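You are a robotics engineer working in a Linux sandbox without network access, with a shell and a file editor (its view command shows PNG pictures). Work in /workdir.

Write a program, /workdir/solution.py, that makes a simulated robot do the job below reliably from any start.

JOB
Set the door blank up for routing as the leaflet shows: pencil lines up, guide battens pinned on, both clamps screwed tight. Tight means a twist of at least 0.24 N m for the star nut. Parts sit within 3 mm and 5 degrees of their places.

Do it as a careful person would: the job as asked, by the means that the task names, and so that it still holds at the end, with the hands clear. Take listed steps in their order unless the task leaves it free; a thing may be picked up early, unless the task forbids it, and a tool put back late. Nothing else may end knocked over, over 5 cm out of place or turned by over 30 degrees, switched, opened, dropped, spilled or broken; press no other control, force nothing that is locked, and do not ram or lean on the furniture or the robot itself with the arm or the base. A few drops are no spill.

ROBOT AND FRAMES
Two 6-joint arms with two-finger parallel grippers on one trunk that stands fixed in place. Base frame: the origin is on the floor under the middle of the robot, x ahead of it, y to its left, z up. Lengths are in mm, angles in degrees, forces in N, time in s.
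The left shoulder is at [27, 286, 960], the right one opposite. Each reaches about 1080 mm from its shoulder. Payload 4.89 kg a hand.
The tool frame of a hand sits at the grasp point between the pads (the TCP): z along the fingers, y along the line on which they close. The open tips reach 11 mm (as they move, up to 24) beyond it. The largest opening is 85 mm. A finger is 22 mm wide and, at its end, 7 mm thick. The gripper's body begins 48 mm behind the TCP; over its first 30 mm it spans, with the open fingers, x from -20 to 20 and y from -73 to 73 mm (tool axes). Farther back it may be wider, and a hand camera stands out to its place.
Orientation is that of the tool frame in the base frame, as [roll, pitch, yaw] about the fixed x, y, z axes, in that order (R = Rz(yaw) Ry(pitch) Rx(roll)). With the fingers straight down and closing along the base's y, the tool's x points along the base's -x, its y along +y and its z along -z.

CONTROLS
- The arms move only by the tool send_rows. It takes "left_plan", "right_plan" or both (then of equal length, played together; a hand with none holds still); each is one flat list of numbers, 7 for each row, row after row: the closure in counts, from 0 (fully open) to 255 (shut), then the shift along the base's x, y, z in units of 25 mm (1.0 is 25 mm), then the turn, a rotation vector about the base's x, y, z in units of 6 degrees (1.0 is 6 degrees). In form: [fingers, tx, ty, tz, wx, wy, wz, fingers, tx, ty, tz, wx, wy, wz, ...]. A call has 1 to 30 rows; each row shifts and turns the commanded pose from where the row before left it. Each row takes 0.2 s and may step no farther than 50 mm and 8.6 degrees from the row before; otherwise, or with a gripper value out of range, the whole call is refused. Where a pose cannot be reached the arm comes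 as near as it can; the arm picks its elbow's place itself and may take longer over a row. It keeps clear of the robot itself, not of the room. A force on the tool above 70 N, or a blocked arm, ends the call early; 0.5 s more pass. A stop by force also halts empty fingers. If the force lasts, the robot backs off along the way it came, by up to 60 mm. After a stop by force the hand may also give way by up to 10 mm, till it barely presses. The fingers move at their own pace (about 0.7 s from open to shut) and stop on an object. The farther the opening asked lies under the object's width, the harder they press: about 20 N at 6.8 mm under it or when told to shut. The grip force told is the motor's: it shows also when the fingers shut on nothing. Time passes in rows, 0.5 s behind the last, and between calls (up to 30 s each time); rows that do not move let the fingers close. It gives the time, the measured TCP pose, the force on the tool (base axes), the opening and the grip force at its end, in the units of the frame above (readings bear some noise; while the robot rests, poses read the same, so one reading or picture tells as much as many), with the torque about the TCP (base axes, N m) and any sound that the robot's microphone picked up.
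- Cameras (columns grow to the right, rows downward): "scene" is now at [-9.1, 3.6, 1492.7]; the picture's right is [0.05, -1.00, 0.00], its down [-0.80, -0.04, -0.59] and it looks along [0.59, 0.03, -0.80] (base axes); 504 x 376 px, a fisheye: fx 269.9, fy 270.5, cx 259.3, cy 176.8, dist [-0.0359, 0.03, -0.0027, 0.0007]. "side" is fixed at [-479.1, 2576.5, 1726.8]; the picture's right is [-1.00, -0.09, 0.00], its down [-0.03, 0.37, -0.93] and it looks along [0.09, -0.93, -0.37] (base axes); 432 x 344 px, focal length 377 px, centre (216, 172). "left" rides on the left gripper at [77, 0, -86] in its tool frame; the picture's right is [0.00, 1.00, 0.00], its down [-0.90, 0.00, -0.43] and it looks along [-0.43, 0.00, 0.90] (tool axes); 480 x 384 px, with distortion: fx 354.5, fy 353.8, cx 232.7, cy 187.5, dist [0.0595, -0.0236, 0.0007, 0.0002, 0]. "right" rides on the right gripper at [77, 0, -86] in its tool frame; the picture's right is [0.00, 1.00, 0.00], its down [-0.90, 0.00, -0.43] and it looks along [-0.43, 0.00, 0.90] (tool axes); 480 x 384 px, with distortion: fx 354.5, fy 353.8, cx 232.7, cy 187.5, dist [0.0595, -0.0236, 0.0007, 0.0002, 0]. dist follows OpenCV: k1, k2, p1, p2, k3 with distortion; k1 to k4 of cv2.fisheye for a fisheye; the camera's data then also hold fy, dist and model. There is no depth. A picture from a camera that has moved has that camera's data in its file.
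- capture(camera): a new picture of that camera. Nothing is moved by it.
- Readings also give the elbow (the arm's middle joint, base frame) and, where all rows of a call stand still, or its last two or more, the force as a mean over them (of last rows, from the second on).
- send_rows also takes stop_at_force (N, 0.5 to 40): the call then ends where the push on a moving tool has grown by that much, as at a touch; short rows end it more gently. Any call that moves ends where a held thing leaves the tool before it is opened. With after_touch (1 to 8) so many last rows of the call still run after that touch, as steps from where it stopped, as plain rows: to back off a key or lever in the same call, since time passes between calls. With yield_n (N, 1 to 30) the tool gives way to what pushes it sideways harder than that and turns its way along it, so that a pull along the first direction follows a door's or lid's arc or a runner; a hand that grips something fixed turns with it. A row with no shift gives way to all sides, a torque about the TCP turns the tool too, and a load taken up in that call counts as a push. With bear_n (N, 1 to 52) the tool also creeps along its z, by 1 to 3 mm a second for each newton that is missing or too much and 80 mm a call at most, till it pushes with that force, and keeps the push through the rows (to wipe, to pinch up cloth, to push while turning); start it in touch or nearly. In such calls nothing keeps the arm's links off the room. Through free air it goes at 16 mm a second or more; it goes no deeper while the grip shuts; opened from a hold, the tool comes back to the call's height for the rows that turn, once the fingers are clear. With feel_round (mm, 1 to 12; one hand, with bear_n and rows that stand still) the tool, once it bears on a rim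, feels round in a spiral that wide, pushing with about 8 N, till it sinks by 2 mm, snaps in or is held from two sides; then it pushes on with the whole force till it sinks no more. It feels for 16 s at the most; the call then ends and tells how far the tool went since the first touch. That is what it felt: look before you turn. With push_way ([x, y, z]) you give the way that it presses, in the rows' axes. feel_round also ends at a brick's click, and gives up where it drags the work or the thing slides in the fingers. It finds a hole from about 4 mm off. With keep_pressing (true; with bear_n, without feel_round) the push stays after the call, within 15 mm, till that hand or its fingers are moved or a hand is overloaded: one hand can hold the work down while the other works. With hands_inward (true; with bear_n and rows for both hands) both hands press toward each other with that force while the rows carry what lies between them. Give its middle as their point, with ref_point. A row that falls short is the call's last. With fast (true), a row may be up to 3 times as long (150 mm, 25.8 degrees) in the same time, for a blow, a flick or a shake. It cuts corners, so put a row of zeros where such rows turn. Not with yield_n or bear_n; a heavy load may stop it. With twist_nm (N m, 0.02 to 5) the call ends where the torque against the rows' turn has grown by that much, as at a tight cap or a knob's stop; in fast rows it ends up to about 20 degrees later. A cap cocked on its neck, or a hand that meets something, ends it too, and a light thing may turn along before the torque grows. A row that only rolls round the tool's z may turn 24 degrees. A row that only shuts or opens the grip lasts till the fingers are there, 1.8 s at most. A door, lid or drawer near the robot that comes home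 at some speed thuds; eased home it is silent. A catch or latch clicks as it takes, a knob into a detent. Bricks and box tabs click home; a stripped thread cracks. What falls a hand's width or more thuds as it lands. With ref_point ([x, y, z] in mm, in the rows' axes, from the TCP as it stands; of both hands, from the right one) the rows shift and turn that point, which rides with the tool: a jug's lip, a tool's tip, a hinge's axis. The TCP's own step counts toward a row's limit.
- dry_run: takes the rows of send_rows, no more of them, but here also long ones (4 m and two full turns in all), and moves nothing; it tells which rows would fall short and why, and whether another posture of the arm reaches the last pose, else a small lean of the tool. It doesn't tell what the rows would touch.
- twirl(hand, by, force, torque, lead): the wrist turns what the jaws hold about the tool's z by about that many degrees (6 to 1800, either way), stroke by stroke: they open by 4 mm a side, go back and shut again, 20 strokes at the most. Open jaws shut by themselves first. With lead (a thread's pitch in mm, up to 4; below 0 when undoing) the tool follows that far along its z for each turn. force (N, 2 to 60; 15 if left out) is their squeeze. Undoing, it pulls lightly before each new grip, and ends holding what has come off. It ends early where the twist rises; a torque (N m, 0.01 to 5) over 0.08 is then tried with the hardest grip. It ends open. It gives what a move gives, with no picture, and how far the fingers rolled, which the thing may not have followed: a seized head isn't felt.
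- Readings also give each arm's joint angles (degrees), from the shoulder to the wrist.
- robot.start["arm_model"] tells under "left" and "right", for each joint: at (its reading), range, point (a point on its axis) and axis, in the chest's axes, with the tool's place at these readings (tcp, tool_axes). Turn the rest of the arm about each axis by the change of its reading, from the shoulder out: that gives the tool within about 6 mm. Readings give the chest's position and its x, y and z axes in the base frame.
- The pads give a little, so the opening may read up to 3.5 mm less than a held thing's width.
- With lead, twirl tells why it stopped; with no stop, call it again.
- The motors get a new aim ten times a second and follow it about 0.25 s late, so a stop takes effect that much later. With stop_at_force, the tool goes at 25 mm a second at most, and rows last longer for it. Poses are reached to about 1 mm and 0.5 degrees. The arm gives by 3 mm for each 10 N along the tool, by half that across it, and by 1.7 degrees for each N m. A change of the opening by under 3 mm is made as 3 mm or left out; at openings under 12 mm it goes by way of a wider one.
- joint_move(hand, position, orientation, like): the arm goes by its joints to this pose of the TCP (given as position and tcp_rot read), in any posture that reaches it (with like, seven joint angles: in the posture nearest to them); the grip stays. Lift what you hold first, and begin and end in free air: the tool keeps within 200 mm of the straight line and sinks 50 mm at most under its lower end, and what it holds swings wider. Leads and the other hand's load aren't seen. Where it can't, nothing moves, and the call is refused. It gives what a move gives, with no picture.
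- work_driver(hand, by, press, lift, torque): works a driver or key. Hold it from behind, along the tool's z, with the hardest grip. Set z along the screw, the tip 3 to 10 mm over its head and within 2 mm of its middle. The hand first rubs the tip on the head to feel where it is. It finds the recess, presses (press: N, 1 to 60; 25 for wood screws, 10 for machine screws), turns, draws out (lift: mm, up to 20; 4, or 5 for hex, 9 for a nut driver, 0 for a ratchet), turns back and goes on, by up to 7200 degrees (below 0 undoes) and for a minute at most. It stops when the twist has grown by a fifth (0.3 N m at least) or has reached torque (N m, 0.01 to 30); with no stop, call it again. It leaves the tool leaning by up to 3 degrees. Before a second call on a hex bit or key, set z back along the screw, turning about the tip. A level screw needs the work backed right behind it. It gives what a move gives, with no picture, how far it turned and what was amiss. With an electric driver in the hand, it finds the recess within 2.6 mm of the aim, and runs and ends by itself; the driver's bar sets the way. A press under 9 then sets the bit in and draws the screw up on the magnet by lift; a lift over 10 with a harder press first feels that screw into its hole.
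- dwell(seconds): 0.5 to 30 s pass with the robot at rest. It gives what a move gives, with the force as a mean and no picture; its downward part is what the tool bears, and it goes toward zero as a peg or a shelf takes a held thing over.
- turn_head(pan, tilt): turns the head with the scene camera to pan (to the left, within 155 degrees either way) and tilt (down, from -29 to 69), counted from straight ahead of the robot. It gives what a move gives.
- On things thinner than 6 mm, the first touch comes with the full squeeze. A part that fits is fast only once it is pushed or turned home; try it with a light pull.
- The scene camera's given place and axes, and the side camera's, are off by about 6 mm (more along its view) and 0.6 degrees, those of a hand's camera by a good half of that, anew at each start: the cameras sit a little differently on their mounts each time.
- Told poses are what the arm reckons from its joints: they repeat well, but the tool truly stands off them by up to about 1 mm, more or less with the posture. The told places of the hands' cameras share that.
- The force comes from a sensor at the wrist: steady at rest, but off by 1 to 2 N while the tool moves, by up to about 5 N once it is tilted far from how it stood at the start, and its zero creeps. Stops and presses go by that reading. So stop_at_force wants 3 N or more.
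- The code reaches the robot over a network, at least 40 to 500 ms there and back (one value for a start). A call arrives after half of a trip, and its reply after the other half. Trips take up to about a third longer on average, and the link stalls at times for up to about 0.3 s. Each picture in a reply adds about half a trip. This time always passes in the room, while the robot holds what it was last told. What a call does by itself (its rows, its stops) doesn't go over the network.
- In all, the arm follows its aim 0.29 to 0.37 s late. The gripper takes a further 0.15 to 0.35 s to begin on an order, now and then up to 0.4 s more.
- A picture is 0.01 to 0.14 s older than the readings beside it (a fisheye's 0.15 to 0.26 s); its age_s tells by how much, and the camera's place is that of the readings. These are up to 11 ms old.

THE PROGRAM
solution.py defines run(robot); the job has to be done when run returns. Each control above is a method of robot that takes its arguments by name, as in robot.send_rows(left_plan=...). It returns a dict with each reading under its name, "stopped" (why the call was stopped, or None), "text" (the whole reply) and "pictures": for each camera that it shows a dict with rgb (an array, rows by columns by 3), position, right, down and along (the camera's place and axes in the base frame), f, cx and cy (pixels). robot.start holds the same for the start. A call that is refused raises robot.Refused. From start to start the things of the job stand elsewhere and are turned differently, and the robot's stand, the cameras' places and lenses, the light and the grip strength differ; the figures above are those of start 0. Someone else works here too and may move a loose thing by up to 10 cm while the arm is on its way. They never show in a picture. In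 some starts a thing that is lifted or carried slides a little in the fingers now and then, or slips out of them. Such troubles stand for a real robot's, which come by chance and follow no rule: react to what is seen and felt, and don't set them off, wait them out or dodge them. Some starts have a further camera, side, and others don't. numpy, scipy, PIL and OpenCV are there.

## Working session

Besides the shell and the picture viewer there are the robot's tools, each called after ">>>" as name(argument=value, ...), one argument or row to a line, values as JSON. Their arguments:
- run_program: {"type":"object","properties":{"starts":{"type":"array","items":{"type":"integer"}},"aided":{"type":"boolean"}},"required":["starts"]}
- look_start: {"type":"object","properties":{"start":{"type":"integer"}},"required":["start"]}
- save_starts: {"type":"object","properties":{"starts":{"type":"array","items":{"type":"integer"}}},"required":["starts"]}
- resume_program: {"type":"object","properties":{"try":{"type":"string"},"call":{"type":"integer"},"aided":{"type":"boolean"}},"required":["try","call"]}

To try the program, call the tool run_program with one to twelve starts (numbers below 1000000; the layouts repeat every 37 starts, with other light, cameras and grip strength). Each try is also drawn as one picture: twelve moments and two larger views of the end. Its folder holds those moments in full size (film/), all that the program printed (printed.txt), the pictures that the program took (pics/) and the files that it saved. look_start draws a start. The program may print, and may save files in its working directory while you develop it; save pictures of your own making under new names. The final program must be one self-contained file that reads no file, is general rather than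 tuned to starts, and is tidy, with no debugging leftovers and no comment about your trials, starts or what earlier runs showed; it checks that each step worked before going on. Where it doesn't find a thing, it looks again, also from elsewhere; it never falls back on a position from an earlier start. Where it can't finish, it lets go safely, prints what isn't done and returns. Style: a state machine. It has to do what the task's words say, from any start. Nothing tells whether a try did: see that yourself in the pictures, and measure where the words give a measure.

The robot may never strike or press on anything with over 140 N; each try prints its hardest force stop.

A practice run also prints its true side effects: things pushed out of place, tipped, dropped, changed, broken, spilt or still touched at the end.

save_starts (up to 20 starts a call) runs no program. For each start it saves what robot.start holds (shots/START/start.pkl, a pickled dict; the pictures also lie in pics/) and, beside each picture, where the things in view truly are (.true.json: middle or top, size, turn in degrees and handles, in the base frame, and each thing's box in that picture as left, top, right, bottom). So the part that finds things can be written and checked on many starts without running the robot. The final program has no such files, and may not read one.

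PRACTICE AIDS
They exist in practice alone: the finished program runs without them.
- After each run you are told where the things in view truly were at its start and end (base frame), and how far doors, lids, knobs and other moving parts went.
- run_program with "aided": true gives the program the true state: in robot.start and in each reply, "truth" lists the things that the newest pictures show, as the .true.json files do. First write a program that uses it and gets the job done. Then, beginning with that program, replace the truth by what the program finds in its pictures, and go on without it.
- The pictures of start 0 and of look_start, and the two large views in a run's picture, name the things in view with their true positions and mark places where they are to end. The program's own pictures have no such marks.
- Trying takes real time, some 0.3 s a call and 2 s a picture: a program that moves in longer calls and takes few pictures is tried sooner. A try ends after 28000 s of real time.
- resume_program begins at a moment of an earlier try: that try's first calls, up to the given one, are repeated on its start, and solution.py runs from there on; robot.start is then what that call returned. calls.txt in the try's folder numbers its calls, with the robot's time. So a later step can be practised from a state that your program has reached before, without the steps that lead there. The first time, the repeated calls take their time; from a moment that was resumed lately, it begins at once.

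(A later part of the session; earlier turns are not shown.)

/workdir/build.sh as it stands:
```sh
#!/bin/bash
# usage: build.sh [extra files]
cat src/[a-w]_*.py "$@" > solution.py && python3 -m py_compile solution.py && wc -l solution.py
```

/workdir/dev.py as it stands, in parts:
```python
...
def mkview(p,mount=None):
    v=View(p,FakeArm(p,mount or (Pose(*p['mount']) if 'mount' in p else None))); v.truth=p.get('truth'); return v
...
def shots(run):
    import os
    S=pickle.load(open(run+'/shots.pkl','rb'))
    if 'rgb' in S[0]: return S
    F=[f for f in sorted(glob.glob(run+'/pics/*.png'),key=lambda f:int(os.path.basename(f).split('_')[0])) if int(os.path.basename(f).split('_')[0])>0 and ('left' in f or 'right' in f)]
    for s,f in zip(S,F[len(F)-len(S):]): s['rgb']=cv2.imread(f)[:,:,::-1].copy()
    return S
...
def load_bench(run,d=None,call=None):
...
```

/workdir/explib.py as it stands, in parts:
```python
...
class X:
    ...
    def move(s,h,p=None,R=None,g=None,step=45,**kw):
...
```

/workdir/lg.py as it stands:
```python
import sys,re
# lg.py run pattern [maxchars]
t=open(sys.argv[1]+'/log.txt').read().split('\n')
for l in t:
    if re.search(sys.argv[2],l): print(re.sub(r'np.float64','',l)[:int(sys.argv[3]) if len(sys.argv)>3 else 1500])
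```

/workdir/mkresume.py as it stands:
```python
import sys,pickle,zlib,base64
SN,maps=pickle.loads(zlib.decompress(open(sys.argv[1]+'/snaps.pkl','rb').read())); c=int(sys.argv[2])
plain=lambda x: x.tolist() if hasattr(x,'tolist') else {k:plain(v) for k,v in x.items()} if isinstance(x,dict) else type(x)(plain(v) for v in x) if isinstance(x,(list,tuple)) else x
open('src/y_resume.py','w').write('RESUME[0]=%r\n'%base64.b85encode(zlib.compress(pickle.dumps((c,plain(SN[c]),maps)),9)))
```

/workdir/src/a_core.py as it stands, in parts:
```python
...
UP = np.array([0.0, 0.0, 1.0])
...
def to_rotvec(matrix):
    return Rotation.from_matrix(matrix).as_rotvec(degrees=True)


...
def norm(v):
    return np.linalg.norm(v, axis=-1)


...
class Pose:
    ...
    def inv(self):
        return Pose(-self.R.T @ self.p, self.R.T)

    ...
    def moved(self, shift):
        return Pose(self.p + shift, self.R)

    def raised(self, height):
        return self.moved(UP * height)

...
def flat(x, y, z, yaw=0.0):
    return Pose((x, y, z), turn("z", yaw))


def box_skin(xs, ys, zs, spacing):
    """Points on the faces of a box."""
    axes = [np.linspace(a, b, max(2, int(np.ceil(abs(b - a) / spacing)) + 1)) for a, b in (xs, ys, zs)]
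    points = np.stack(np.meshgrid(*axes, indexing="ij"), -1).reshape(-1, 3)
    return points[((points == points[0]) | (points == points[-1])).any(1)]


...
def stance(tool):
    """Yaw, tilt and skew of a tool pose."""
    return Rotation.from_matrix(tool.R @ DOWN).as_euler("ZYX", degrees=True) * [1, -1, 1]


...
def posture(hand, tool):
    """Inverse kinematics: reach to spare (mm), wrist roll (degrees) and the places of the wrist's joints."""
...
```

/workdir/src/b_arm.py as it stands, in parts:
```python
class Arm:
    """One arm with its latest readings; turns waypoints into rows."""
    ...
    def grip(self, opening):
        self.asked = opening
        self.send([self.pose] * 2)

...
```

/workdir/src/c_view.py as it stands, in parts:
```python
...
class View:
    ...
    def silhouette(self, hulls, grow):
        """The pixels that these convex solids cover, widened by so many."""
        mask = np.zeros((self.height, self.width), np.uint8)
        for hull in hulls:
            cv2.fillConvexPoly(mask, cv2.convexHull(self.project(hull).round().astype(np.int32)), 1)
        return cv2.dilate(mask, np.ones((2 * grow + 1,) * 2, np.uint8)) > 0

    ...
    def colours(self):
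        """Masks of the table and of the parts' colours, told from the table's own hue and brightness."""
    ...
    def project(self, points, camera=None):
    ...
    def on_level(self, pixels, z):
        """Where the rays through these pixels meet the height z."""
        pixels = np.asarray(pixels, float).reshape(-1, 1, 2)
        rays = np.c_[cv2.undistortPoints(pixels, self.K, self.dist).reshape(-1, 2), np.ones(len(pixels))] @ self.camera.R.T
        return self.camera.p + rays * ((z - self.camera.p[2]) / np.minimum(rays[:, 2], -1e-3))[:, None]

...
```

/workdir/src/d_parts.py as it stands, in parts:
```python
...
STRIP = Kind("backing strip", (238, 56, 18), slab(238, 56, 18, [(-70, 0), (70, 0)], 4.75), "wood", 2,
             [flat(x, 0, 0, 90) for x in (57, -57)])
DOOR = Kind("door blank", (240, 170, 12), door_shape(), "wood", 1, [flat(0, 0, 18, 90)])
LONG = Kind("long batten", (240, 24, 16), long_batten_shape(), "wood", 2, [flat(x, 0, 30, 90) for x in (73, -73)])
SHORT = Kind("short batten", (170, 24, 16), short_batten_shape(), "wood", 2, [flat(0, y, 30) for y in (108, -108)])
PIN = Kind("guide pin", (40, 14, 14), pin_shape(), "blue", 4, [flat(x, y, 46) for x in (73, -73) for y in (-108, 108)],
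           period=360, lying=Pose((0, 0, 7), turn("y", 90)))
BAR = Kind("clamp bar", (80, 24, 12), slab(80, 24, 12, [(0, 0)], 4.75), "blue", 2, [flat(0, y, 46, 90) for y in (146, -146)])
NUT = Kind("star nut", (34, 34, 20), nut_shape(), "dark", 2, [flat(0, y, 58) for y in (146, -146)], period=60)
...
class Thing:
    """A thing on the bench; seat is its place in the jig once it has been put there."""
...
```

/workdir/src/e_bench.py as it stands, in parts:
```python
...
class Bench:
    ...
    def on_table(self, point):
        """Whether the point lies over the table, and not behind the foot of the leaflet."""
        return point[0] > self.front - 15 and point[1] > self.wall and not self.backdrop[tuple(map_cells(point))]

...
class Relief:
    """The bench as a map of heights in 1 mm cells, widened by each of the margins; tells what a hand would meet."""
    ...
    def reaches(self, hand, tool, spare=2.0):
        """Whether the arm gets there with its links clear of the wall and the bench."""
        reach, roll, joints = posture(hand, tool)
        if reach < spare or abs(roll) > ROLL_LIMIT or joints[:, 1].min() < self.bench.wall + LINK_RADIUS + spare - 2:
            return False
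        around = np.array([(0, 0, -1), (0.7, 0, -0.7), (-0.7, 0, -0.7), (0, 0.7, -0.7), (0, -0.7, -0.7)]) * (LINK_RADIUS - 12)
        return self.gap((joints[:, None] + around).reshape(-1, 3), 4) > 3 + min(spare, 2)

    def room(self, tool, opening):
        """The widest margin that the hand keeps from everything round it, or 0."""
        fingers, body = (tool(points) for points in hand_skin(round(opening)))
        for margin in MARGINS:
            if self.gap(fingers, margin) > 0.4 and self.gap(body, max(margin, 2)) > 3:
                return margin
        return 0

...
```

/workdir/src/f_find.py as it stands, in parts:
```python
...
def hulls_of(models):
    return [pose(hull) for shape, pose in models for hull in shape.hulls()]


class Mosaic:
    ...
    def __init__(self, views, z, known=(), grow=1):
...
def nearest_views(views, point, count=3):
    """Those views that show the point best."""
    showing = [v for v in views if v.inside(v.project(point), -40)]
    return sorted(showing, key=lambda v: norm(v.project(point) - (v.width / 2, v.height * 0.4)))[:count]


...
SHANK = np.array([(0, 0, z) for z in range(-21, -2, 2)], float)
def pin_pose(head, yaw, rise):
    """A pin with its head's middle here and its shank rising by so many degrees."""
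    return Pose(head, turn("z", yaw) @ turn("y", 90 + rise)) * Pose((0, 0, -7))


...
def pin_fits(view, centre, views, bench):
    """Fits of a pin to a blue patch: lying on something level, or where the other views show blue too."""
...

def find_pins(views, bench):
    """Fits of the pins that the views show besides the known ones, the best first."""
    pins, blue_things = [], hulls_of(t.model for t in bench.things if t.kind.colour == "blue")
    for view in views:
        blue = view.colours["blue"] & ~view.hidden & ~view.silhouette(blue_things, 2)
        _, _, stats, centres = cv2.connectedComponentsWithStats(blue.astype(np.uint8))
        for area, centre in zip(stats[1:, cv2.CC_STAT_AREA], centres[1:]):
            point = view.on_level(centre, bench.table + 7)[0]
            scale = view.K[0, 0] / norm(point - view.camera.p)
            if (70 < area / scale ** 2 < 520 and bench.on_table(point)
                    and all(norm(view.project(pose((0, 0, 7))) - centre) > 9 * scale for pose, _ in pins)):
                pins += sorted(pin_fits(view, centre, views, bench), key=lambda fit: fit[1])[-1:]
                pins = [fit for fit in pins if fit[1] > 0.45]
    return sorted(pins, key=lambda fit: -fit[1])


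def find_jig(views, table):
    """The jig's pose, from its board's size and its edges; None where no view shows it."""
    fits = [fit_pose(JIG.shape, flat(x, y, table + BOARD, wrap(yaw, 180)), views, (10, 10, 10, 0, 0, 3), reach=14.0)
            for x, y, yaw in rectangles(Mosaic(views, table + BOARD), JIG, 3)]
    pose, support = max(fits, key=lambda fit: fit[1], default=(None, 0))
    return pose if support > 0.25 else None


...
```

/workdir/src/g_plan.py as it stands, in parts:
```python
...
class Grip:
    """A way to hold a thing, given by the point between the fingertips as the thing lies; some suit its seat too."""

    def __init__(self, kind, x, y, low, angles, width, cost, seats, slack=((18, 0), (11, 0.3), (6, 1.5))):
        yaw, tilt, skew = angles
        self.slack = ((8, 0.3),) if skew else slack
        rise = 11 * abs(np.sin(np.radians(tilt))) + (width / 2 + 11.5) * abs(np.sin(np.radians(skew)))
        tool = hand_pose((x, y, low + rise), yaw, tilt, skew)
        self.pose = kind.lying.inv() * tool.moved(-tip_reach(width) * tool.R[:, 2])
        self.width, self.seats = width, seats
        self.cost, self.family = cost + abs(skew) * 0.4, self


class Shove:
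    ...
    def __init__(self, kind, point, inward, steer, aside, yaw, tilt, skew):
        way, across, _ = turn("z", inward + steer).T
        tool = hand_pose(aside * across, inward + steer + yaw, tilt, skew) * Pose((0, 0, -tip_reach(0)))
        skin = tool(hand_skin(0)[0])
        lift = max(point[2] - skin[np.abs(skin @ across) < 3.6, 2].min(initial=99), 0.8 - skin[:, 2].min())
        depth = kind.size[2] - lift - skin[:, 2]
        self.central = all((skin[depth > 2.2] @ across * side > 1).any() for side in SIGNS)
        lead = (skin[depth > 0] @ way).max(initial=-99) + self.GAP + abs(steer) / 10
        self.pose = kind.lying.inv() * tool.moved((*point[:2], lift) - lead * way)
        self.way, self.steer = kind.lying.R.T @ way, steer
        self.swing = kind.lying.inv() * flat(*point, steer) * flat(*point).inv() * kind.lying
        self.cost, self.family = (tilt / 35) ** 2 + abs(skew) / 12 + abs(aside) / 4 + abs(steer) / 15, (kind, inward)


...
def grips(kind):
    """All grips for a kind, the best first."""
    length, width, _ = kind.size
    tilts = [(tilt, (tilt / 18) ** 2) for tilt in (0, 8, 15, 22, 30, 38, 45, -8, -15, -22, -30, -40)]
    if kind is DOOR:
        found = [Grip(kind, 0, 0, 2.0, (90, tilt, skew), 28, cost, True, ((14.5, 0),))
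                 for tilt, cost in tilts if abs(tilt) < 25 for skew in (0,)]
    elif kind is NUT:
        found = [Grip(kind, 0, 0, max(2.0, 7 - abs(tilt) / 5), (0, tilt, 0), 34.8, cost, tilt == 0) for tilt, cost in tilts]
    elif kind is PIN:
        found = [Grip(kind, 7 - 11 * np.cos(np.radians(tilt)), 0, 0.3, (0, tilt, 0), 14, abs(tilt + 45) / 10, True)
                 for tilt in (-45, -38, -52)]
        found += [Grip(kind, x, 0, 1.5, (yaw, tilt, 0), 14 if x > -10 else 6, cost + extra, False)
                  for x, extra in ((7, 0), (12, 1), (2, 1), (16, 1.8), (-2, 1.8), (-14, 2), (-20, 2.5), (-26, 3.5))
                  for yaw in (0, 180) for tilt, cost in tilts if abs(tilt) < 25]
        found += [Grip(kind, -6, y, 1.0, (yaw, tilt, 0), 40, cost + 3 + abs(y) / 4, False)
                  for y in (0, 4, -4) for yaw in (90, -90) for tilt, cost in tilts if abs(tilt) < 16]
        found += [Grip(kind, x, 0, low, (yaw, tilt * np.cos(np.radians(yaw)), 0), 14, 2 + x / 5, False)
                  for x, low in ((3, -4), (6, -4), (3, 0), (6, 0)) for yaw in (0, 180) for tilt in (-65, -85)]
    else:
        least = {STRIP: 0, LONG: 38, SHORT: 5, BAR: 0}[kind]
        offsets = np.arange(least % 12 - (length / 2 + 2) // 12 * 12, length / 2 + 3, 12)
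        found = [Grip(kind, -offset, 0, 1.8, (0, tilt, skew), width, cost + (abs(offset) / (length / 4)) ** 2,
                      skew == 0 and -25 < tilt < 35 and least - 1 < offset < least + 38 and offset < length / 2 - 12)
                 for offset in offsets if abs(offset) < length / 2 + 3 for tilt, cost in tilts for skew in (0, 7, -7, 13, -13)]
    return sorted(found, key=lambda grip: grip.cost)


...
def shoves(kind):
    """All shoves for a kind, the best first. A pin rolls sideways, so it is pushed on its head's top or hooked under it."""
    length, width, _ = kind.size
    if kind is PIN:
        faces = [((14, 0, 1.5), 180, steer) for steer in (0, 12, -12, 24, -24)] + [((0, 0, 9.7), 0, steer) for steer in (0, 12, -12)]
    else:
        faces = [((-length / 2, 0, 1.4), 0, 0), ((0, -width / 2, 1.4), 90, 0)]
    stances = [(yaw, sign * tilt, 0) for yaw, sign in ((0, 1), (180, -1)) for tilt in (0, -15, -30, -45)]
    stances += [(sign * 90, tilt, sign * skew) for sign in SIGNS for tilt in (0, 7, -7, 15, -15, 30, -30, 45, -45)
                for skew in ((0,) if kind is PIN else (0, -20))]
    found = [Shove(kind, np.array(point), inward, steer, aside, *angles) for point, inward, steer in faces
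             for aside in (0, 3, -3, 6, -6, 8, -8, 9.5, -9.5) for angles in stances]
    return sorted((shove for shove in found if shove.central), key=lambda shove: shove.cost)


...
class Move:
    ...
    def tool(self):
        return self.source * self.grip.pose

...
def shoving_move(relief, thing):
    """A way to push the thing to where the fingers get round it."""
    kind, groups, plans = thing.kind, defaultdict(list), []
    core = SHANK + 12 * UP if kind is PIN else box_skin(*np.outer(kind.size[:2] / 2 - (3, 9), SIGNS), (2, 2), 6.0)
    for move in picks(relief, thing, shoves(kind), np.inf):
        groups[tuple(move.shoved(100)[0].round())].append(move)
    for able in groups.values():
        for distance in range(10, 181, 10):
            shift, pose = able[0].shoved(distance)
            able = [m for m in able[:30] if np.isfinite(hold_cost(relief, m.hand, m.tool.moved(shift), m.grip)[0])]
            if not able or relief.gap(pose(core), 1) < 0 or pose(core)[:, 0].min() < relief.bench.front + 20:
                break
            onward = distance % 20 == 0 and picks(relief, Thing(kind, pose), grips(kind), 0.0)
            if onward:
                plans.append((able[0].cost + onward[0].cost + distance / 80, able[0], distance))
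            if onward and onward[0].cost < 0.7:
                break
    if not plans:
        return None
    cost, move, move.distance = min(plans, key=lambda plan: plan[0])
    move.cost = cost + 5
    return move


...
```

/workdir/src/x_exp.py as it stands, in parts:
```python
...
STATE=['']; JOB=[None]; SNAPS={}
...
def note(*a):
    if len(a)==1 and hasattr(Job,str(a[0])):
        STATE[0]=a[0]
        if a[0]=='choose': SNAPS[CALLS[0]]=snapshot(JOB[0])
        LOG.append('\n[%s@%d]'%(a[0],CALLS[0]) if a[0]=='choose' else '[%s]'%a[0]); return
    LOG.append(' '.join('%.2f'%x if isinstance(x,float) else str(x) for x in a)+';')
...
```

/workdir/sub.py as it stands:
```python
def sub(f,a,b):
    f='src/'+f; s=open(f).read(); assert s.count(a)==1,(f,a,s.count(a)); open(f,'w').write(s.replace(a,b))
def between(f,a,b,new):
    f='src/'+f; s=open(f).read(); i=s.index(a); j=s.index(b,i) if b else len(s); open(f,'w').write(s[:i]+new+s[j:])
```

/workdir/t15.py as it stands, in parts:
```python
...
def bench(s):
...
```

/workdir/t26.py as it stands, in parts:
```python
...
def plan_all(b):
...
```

View /workdir/v/a.png

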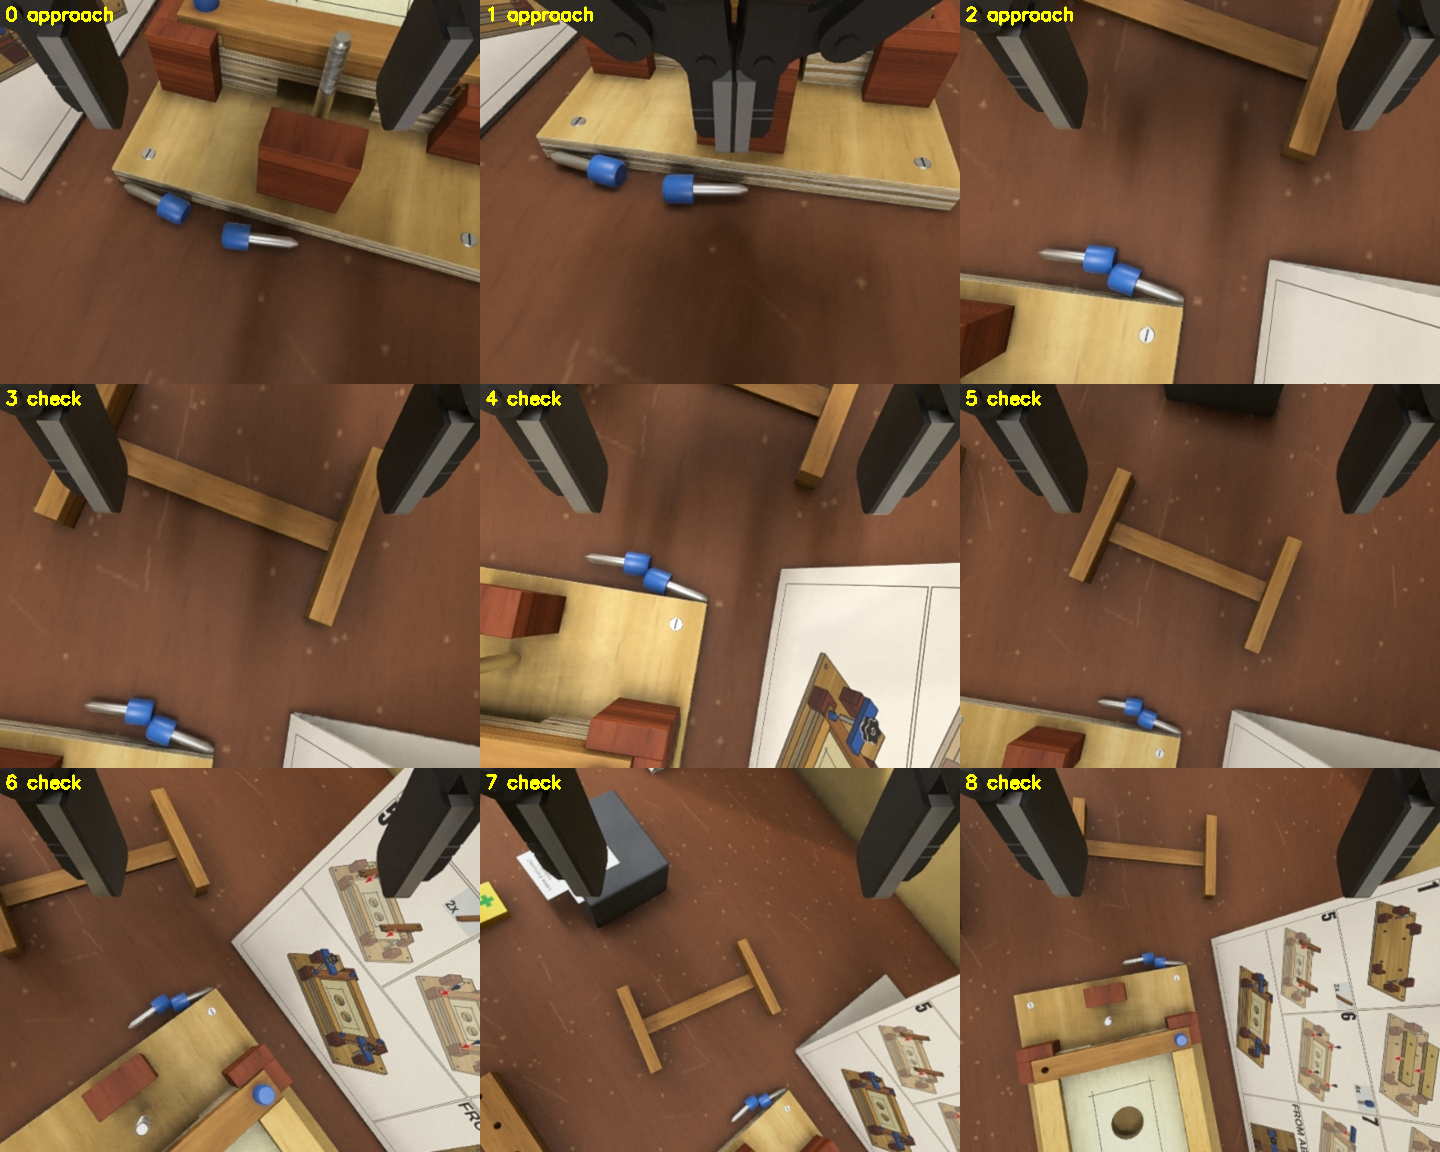

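```bash
cd /workdir && cat > e1.py <<'EOF'
from sub import *
between('f_find.py','def find_pins(','def find_jig','''def head_centres(view, bench):
    """Pixels at which the view may show the head of an unknown pin; a large patch may be several that touch."""
    known = hulls_of(t.model for t in bench.things if t.kind.colour == "blue")
    count, labels = cv2.connectedComponents((view.colours["blue"] & ~view.hidden & ~view.silhouette(known, 2)).astype(np.uint8))
    for label in range(1, count):
        pixels = np.argwhere(labels == label)[:, ::-1].astype(float)
        point = view.on_level(pixels.mean(0), bench.table + 7)[0]
        area = len(pixels) * (norm(point - view.camera.p) / view.K[0, 0]) ** 2
        if 70 < area < 750 and bench.on_table(point):
            pixels = pixels[np.argsort(pixels @ np.linalg.eigh(np.cov(pixels.T))[1][:, 1])]
            for heads in range(1 + int(area / 450), 2 + int(area / 270)):
                yield from (part.mean(0) for part in np.array_split(pixels, heads))


def find_pins(views, bench):
    """Fits of the pins that the views show besides the known ones, the best first."""
    fits, pins = [], []
    for view in views:
        for centre in head_centres(view, bench):
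            sure = [pose((0, 0, 7)) for pose, support in fits if support > 0.7]
            if all(norm(view.on_level(centre, head[2])[0] - head) > 9 for head in sure):
                fits += sorted(pin_fits(view, centre, views, bench), key=lambda fit: fit[1])[-1:]
    for pose, support in sorted(fits, key=lambda fit: -fit[1]):
        head = pose((0, 0, 7))
        if support > 0.45 and all(norm(v.on_level(v.project(head), other((0, 0, 7))[2])[0] - other((0, 0, 7))) > 10
                                  for other, _ in pins for v in nearest_views(views, head, 1)):
            pins.append((pose, support))
    return pins


''')
sub('g_plan.py','''    def __init__(self, kind, x, y, low, angles, width, cost, seats, slack=((18, 0), (11, 0.3), (6, 1.5))):''','''    def __init__(self, kind, x, y, low, angles, width, cost, seats, slack=((18, 0), (11, 0.3), (6, 1.5)), roll=0):''')
sub('g_plan.py','self.pose = kind.lying.inv() * tool.moved(-tip_reach','self.pose = flat(0, 0, 0, roll) * kind.lying.inv() * tool.moved(-tip_reach')
between('g_plan.py','        found += [Grip(kind, -6, y, 1.0','        found += [Grip(kind, x, 0, low','''        endwise = [(-6, y, 1.8, 40, 3 + y / 4) for y in (0, 4)] + [(7, y, 9.7, 14, 3 + y / 4) for y in (0, 4, 7, 9)] + [(7, 14.6, 1.8, 14, 6)]
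        found += [Grip(kind, x, side * y, low, (yaw, 0, 0), width, cost + extra, False, roll=roll)
                  for x, y, low, width, extra in endwise for side in SIGNS for yaw in (90, -90) for roll, cost in tilts if abs(roll) < 35]
''')
sub('g_plan.py','''core = SHANK + 12 * UP if kind is PIN else''','''core = np.vstack([SHANK, box_skin((-4, 4), (-4, 4), (1, 13), 4.0)]) if kind is PIN else''')
EOF
python3 e1.py && cat > t30.py <<'EOF'
exec(open('t26.py').read().split("if __name__")[0])
R='runs/016_start59'; S=shots(R)
b=load_bench(R,call=284); b.things=[t for t in b.things if t.kind is not PIN or t.seat]
for idx in ([2],[3,4],[5,6],[7,8],range(16,24),range(24,32),range(40,48)):
    t0=time.time(); print(list(idx),[(p,round(s,2)) for p,s in find_pins([mkview(S[i]) for i in idx],b)],'%.1f'%(time.time()-t0))
b.things+=[Thing(PIN,p) for p,s in find_pins([mkview(S[i]) for i in (3,4)],b)]
print(plan_all(b))
EOF
python3 t30.py; python3 t26.py; cat t22.py
```

```text
[2] [((890.8, 172.3, 747.6; yaw 1.11, lean 90.00), 0.71), ((918.2, 162.6, 747.6; yaw 166.58, lean 90.00), 0.68)] 0.1
[3, 4] [((890.5, 171.8, 747.0; yaw 1.91, lean 90.00), 0.84), ((918.0, 162.1, 747.2; yaw 166.27, lean 90.00), 0.77)] 0.2
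[5, 6] [((918.2, 161.9, 747.5; yaw 165.83, lean 90.00), 0.8), ((890.7, 171.7, 747.8; yaw 2.15, lean 90.00), 0.7)] 0.2
[7, 8] [((890.9, 171.7, 747.7; yaw 1.53, lean 90.00), 0.8), ((918.3, 161.8, 747.6; yaw 165.75, lean 90.00), 0.78)] 0.2
[16, 17, 18, 19, 20, 21, 22, 23] [((890.8, 171.7, 747.6; yaw 2.01, lean 90.00), 0.77), ((918.3, 161.8, 747.6; yaw 163.60, lean 90.00), 0.76)] 0.4
[24, 25, 26, 27, 28, 29, 30, 31] [((890.2, 171.8, 747.8; yaw 1.74, lean 90.00), 0.74), ((917.7, 162.1, 747.6; yaw 165.12, lean 90.00), 0.7)] 1.2
[40, 41, 42, 43, 44, 45, 46, 47] [((917.8, 161.6, 747.8; yaw 165.17, lean 90.00), 0.79), ((890.6, 171.4, 747.7; yaw 1.82, lean 90.00), 0.71)] 0.5
['~pin:l c8.5 t0 s0 o32', 'FAIL guide pin [(array([918., 162.]), 166)]', '~nut:r c2.1 t0 s0 o52']
runs/014_start6 4s ~long:r c4.6 t8 s0 o42 | short:r c6.0 t0 s0 o30 | ~pin:l c4.3 t0 s0 o24 | ~pin:r c4.9 t8 s0 o24 | ~nut:r c2.0 t0 s0 o52
runs/014_start11 3s ~pin:l c5.4 t0 s0 o32 | ~pin:l c5.5 t0 s0 o25 | ~nut:r c2.0 t0 s0 o52 | ~nut:r c2.7 t15 s0 o52
runs/014_start33 3s long:r c6.0 t30 s0 o42 | >90/0/100short:r c7.5 t30 s0 o0 | ~nut:r c2.0 t0 s0 o52
runs/014_start40 9s >90/0/60short:r c6.8 t30 s0 o0 | ~pin:l c4.9 t-8 s0 o24 | ~pin:l c7.5 t-8 s0 o32 | ~nut:r c2.0 t0 s0 o52
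runs/014_start42 6s ~long:r c6.8 t-8 s-7 o32 | >0/0/120long:l c13.2 t15 s-20 o0 | ~long:r c6.1 t0 s0 o42 | pin:l c4.7 t-38 s0 o20 | ~nut:r c2.0 t0 s0 o52
runs/014_start49 6s >90/0/80short:r c7.5 t30 s0 o0 | ~pin:l c4.2 t15 s0 o32 | ~pin:l c8.2 t8 s0 o25 | ~nut:r c2.0 t0 s0 o52 | ~nut:r c2.2 t8 s0 o52
runs/014_start54 7s ~long:r c5.1 t8 s0 o42 | ~short:r c6.5 t-8 s-7 o32 | ~short:r c7.3 t15 s-7 o32 | ~pin:l c5.3 t0 s0 o32 | ~pin:l c6.7 t-8 s0 o32 | ~nut:r c2.0 t0 s0 o52
runs/014_start59 7s ~pin:r c4.2 t0 s0 o24 | ~pin:l c5.0 t0 s0 o20 | ~pin:l c6.7 t8 s0 o32 | ~pin:l c7.8 t0 s0 o32 | ~nut:r c2.1 t0 s0 o52
runs/014_start61 7s ~pin:l c2.2 t0 s0 o32 | ~pin:r c8.8 t0 s0 o25 | ~nut:r c2.0 t0 s0 o52 | ~nut:r c2.9 t-15 s0 o52
runs/014_start66 9s ~pin:r c3.5 t0 s0 o32 | ~pin:l c6.5 t-8 s0 o17 | ~pin:r c7.8 t15 s0 o32 | ~nut:r c2.0 t0 s0 o52 | ~nut:r c2.2 t8 s0 o52
exec(open('dev.py').read())
exec(open('t26.py').read().split("if __name__")[0].split('import sys,time')[1].replace("'~' if m.seat is None else ''","'>' if m.grip.width==0 else '~' if m.seat is None else ''").replace('m.cost,st[1],st[2],m.opening))',"m.cost,st[1],st[2],m.opening if m.grip.width else norm(m.target.p-m.thing.pose.p)))").replace('range(3)','range(4)'))
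import sys,time
for R in sorted(glob.glob(sys.argv[1]),key=lambda r:int(r.split('start')[1])):
    S=shots(R); SN,_=pickle.loads(zlib.decompress(open(R+'/snaps.pkl','rb').read())); d=SN[min(SN)]
    V=[mkview(s,Pose(*d['mounts'][s['cam']])) for s in S[1:9]]
    b=load_bench(R,call=min(SN)); b.things=[]; t0=time.time()
    find_things(V,b,FLAT_KINDS); map_clutter(V,b); P=find_pins(V,b); print([round(p[1],2) for p in P],end=' '); b.things+=[Thing(PIN,p[0]) for p in P[:4]]; map_clutter(V,b)
    print(R,len(b.things),'%.0fs'%(time.time()-t0),[c for c in compare(b.things,alltruth(V)) if c[:3]!='off'],[t for t in b.loose(PIN) if abs(t.pose.lean-90)>1 or t.pose.p[2]>750])
    t0=time.time(); log=plan_all(b); print('     %.0fs'%(time.time()-t0),' | '.join(log),flush=True)
```

```bash
cd /workdir && cat > e1.py <<'EOF'
from sub import *
between('g_plan.py','        endwise = ','        found += [Grip(kind, x, 0, low','''        endwise = [(-6, y, 1.8, 0, 40, 3 + y / 4) for y in (0, 4)] + [(7, 14.6, 1.8, 0, 14, 6)]
        endwise += [(7, y, 9.7 - 0.44 * skew, skew, 14, 3 + y / 4) for y in (0, 4, 7, 9) for skew in (0, 6, 12)]
        found += [Grip(kind, x, side * y, low, (way * 90, 0, way * skew), width, cost + extra, False, roll=roll)
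                  for x, y, low, skew, width, extra in endwise for side in SIGNS for way in SIGNS for roll, cost in tilts if abs(roll) < 35]
''')
sub('g_plan.py','''    stances += [(sign * 90, tilt, sign * skew) for sign in SIGNS for tilt in (0, 7, -7, 15, -15, 30, -30, 45, -45)
                for skew in ((0,) if kind is PIN else (0, -20))]''','''    stances += [(sign * 90, tilt, sign * skew) for sign in SIGNS for tilt in (0, 7, -7, 15, -15, 30, -30, 45, -45) for skew in (0, 14, -20)]''')
sub('g_plan.py','abs(skew) / 12 + abs(aside) / 4','abs(skew) / 12 + abs(aside) / 3')
EOF
python3 e1.py && python3 t30.py | tail -1; python3 mkresume.py runs/014_start59 272 && ./build.sh src/x_exp.py src/y_resume.py
```

```text
['~pin:l c8.5 t0 s0 o32', 'FAIL guide pin [(array([918., 162.]), 166)]', '~nut:r c2.1 t0 s0 o52']
1980 solution.py
```

>>> resume_program(
  try="014_start59",
  call=272,
  aided=true,
)

```text
start 59: the program ran to its end; ended at 1292 s after 213 calls; force stops 0; side effects: none; picture: runs/017_start59/film.png
truly, at the start (base frame, mm): door blank middle [921.0, 312.0, 768.0], turned -12.0 degrees; guide pin middle [853.0, 168.0, 747.0], turned 99.0 degrees; guide pin middle [617.0, 257.0, 747.0], turned 136.0 degrees; guide pin middle [916.0, 162.0, 747.0], turned -100.0 degrees; guide pin middle [677.0, 221.0, 747.0], turned -69.0 degrees; backing strip middle [679.0, 71.0, 749.0], turned -86.0 degrees; long guide batten middle [999.0, -288.0, 748.0], turned -1.0 degrees; short guide batten middle [931.0, -391.0, 748.0], turned -91.0 degrees; clamp bar middle [653.0, -414.0, 746.0], turned -86.0 degrees; backing strip middle [639.0, -211.0, 749.0], turned 93.0 degrees; long guide batten middle [833.0, -340.0, 748.0], turned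 4.0 degrees; short guide batten middle [908.0, -436.0, 748.0], turned -90.0 degrees; clamp bar middle [935.0, -517.0, 746.0], turned 56.0 degrees; star nut middle [758.0, -477.0, 750.0], turned 110.0 degrees; star nut middle [758.0, -418.0, 750.0], turned -79.0 degrees; guide pin block middle [670.0, 315.0, 751.0], turned -90.0 degrees
truly, at the end (base frame, mm): door blank middle [839.0, -41.0, 779.0], turned -90.0 degrees; guide pin middle [767.0, -148.0, 795.0], turned 104.0 degrees; guide pin middle [913.0, -149.0, 795.0], turned 55.0 degrees; guide pin middle [767.0, 68.0, 795.0], turned 124.0 degrees; guide pin middle [913.0, 68.0, 795.0], turned 139.0 degrees; backing strip middle [783.0, -40.0, 764.0], turned -90.0 degrees; long guide batten middle [766.0, -40.0, 793.0], turned 90.0 degrees; short guide batten middle [840.0, 68.0, 793.0], turned -90.0 degrees; clamp bar middle [840.0, 105.0, 807.0], turned 90.0 degrees; long guide batten middle [913.0, -40.0, 793.0], turned 90.0 degrees; short guide batten middle [840.0, -148.0, 793.0], turned -90.0 degrees; clamp bar middle [840.0, -187.0, 807.0], turned 90.0 degrees; star nut middle [840.0, -186.0, 823.0], turned 76.0 degrees; star nut middle [840.0, 106.0, 823.0], turned -169.0 degrees; guide pin block middle [670.0, 315.0, 751.0], turned -90.0 degrees
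seated 15 calls 485 real 980 ['the grip on the guide pin missed;'] caught 0
```

```bash
cd /workdir && python3 lg.py runs/017_start59 'guide pin' 900 | sed -E 's/no way[^;]*;/NW/g; s/guide pin at //g; s/\[carry\].*\[check\]/../' | cut -c1-400; cat > t31.py <<'EOF'
exec(open('t26.py').read().split("if __name__")[0])
R='runs/016_start59'; S=shots(R)
b=load_bench(R,call=284); b.things=[t for t in b.things if t.kind is not PIN or t.seat]
t=Thing(PIN,pin_pose((911.3,163.7,747.6),166,0)); print(t)
rel=Relief(b)
for opts in (grips(PIN),shoves(PIN)):
    print(len(opts))
    c=Counter()
    for g in opts:
        tool=t.pose*g.pose
        r=rel.reaches('left',tool); room=rel.room(tool,g.width+(6 if g.width else 0))
        c[(g.width,r,room>0)]+=1
        if r and room: print(g.width,g.family if not g.width else '',stance(tool).round(),posture('left',tool)[:2],rel.reaches('left',tool.raised(42)))
    print(c)
EOF
python3 t31.py | tail -30
```

```text
[choose@273] left (858.9, 168.4, 747.7; yaw 9.98, lean 90.00) [-80.02 8. 0. ] cost 6.7 None; [approach] #0; #1; (858.8, 169.2, 747.8; yaw 9.08, lean 90.00) [0.07 0.34 0.06] [-80.92 8. 0. ] 32; [grasp] at [0.2 -0.4 -0.6][0.26 -0.36 -0.13]; width 14.00 [-0.7 0.2 0.5]; [lay_down] 
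[choose@287] right (666.1, -40.2, 747.7; yaw 90.00, lean 90.00) [90. -45. -0.] cost 0.1 (-73.0, -108.0, 46.0; yaw 0.00, lean 0.00); [approach] #2; #3; (667.3, -39.7, 747.6; yaw 91.45, lean 90.00) [-0.26 0.1 -0.03] [91.45 -45. -0. ] 32; [grasp] at [-0.1 -0.4 0.3][-0. 0.07 0.08]; width 13.50 [-0.2 0. 0.8]; .. #6; #7; SIGHT guide pin [-0.3 -0.2 0.4][0.27 -0.59 0. ] [0.94 0.93 0.55]; SIGHT long batten
[choose@314] left (910.2, 163.7, 747.6; yaw 170.09, lean 90.00) [80.09 -8. 0. ] cost 8.3 None; [approach] #8; #9; (910.6, 163.7, 747.6; yaw 170.11, lean 90.00) [0.2 0.06 0.07] [80.11 -0. 0. ] 25; [grasp] at [0.5 -0. 0.1][0.07 0.39 -0.01]; width 0.00 [2.5 -0.3 6.3]; SETBACK the grip on the guide pin missed; [recover] 
[choose@325] left (910.6, 163.7, 747.6; yaw 170.11, lean 90.00) [-99.89 -0. 0. ] cost 8.2 None; [approach] #10; #11; (909.3, 163.7, 747.4; yaw 169.75, lean 90.00) [0.28 0.03 -0.03] [79.75 -8. -0. ] 25; [grasp] at [0.5 -0.2 -0.2][-0. -0. 0.35]; width 14.00 [-0.1 -0.2 0.1]; [lay_down] 
[choose@338] right (666.1, -40.2, 747.7; yaw 90.00, lean 90.00) [90. -45. -0.] cost 0.1 (-73.0, 108.0, 46.0; yaw 0.00, lean 0.00); [approach] #12; #13; (666.4, -38.2, 747.6; yaw 90.32, lean 90.00) [-0.24 0.64 -0.03] [90.32 -45. -0. ] 32; [grasp] at [-0.6 -0.4 0.1][-0. 0. -0.12]; width 13.50 [-0.7 0.2 0.6]; .. #16; #17; SIGHT guide pin [-0.5 -0.1 0. ][-0.44 0.02 -0. ] [0.9 0.91 0.56]; 
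0 (<__main__.Kind object at 0x7f53735303b0>, 0) [-92.  -0.   0.] (np.float64(18.072163499213616), np.float64(-84.46457763461486)) True
0 (<__main__.Kind object at 0x7f53735303b0>, 0) [88.  7.  0.] (np.float64(9.503952183983301), np.float64(97.64268948100548)) True
0 (<__main__.Kind object at 0x7f53735303b0>, 0) [88. -7.  0.] (np.float64(19.77284983855111), np.float64(93.46153517687344)) True
0 (<__main__.Kind object at 0x7f53735303b0>, 0) [-92.   7.   0.] (np.float64(19.77284983855111), np.float64(-86.53846482312657)) True
0 (<__main__.Kind object at 0x7f53735303b0>, 0) [-92.  -7.   0.] (np.float64(9.503952183983301), np.float64(-82.35731051899454)) True
0 (<__main__.Kind object at 0x7f53735303b0>, 0) [ 88. -15.  -0.] (np.float64(27.160414052160263), np.float64(91.13232995719356)) True
0 (<__main__.Kind object at 0x7f53735303b0>, 0) [-92.  15.   0.] (np.float64(27.160414052160263), np.float64(-88.86767004280645)) True
0 (<__main__.Kind object at 0x7f53735303b0>, 0) [88. -0.  0.] (np.float64(18.437801154387785), np.float64(95.44001703525333)) True
0 (<__main__.Kind object at 0x7f53735303b0>, 0) [-92.  -0.   0.] (np.float64(18.4378011543879), np.float64(-84.55998296474667)) True
0 (<__main__.Kind object at 0x7f53735303b0>, 0) [88.  7.  0.] (np.float64(9.921565829584097), np.float64(97.54788156826386)) True
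0 (<__main__.Kind object at 0x7f53735303b0>, 0) [88. -7.  0.] (np.float64(20.083684489295592), np.float64(93.364989450926)) True
0 (<__main__.Kind object at 0x7f53735303b0>, 0) [-92.   7.   0.] (np.float64(20.083684489295592), np.float64(-86.63501054907401)) True
0 (<__main__.Kind object at 0x7f53735303b0>, 0) [-92.  -7.   0.] (np.float64(9.921565829584097), np.float64(-82.45211843173615)) True
0 (<__main__.Kind object at 0x7f53735303b0>, 0) [ 88. -15.  -0.] (np.float64(27.411179894964675), np.float64(91.03219274600833)) True
0 (<__main__.Kind object at 0x7f53735303b0>, 0) [-92.  15.   0.] (np.float64(27.411179894964675), np.float64(-88.96780725399167)) True
0 (<__main__.Kind object at 0x7f53735303b0>, 0) [ 88.  -0. -14.] (np.float64(79.46196147369812), np.float64(95.78465358726015)) True
0 (<__main__.Kind object at 0x7f53735303b0>, 0) [-92.  -0.  14.] (np.float64(79.46196147369812), np.float64(-84.21534641273986)) True
0 (<__main__.Kind object at 0x7f53735303b0>, 0) [ 88.  -7. -14.] (np.float64(80.45992672919897), np.float64(95.37060569969202)) True
0 (<__main__.Kind object at 0x7f53735303b0>, 0) [-92.   7.  14.] (np.float64(80.45992672919897), np.float64(-84.62939430030798)) True
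0 (<__main__.Kind object at 0x7f53735303b0>, 0) [ 88. -15. -14.] (np.float64(86.8609517762003), np.float64(95.0257116324902)) True
0 (<__main__.Kind object at 0x7f53735303b0>, 0) [-92.  15.  14.] (np.float64(86.8609517762003), np.float64(-84.97428836750981)) True
0 (<__main__.Kind object at 0x7f53735303b0>, 0) [ 88.  -0. -14.] (np.float64(79.85498604669078), np.float64(95.68512107902464)) True
0 (<__main__.Kind object at 0x7f53735303b0>, 0) [-92.  -0.  14.] (np.float64(79.85498604669078), np.float64(-84.31487892097537)) True
0 (<__main__.Kind object at 0x7f53735303b0>, 0) [ 88.  -7. -14.] (np.float64(80.80165207164202), np.float64(95.27037719706293)) True
0 (<__main__.Kind object at 0x7f53735303b0>, 0) [-92.   7.  14.] (np.float64(80.80165207164202), np.float64(-84.72962280293709)) True
0 (<__main__.Kind object at 0x7f53735303b0>, 0) [ 88. -15. -14.] (np.float64(87.14765443469082), np.float64(94.92201636690059)) True
0 (<__main__.Kind object at 0x7f53735303b0>, 0) [-92.  15.  14.] (np.float64(87.14765443469082), np.float64(-85.07798363309942)) True
0 (<__main__.Kind object at 0x7f53735303b0>, 0) [ 88. -45. -14.] (np.float64(99.76393525639992), np.float64(95.84916612192079)) True
0 (<__main__.Kind object at 0x7f53735303b0>, 0) [-92.  45.  14.] (np.float64(99.7639352563998), np.float64(-84.15083387807923)) True
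Counter({(0, np.True_, False): 2274, (0, False, False): 1144, (0, np.True_, True): 36, (0, False, True): 6})
```

```bash
cd /workdir && cat > e1.py <<'EOF'
from sub import *
sub('g_plan.py','np.vstack([SHANK, box_skin((-4, 4)','np.vstack([SHANK[5:], box_skin((-4, 4)')
EOF
python3 e1.py && python3 t30.py | tail -1; cat > src/z_drop.py <<'EOF'

# dev: lets go of parts on the way, to practise finding and taking them again
TRIES_PER_PART=16
_send=Arm.send; _rng=np.random.default_rng(); _dropped=Counter()
DROP_KINDS={STRIP:0.4,DOOR:0.5,LONG:0.6,SHORT:0.6,PIN:0.5,BAR:0.7,NUT:0.8}
def _drop_send(self,poses,**options):
    j=JOB[0]
    if j.held is not None and STATE[0] in('carry','lay_down') and not options and len(poses)>6:
        key=(j.move.thing.kind,sum(t.seat is not None for t in j.bench.things))
        _dropped[key]+=1
        if _dropped[key]==1 and _rng.random()<DROP_KINDS.get(key[0],0):
            k=int(_rng.integers(1,len(poses)-3)); asked=self.asked; note('INDUCED',k,len(poses))
            rows=[]; last=self.pose
            for i,pose in enumerate(poses[:min(k+4,30)]):
                w=asked if i<min(k,26) else j.move.grip.width+7
                rows+=[float(np.clip((85-w)*3,0,255)),*(pose.p-last.p)/25,*to_rotvec(pose.R@last.R.T)/6]; last=pose
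            self.reply=self.robot.send_rows(**{self.hand+'_plan':[float(v) for v in rows]})
            _send(self,[self.pose]*2)
            return False
    return _send(self,poses,**options)
Arm.send=_drop_send
EOF
./build.sh src/x_exp.py src/z_drop.py
```

```text
['~pin:l c8.5 t0 s0 o32', 'FAIL guide pin [(array([918., 162.]), 166)]', '~nut:r c2.1 t0 s0 o52']
2000 solution.py
```

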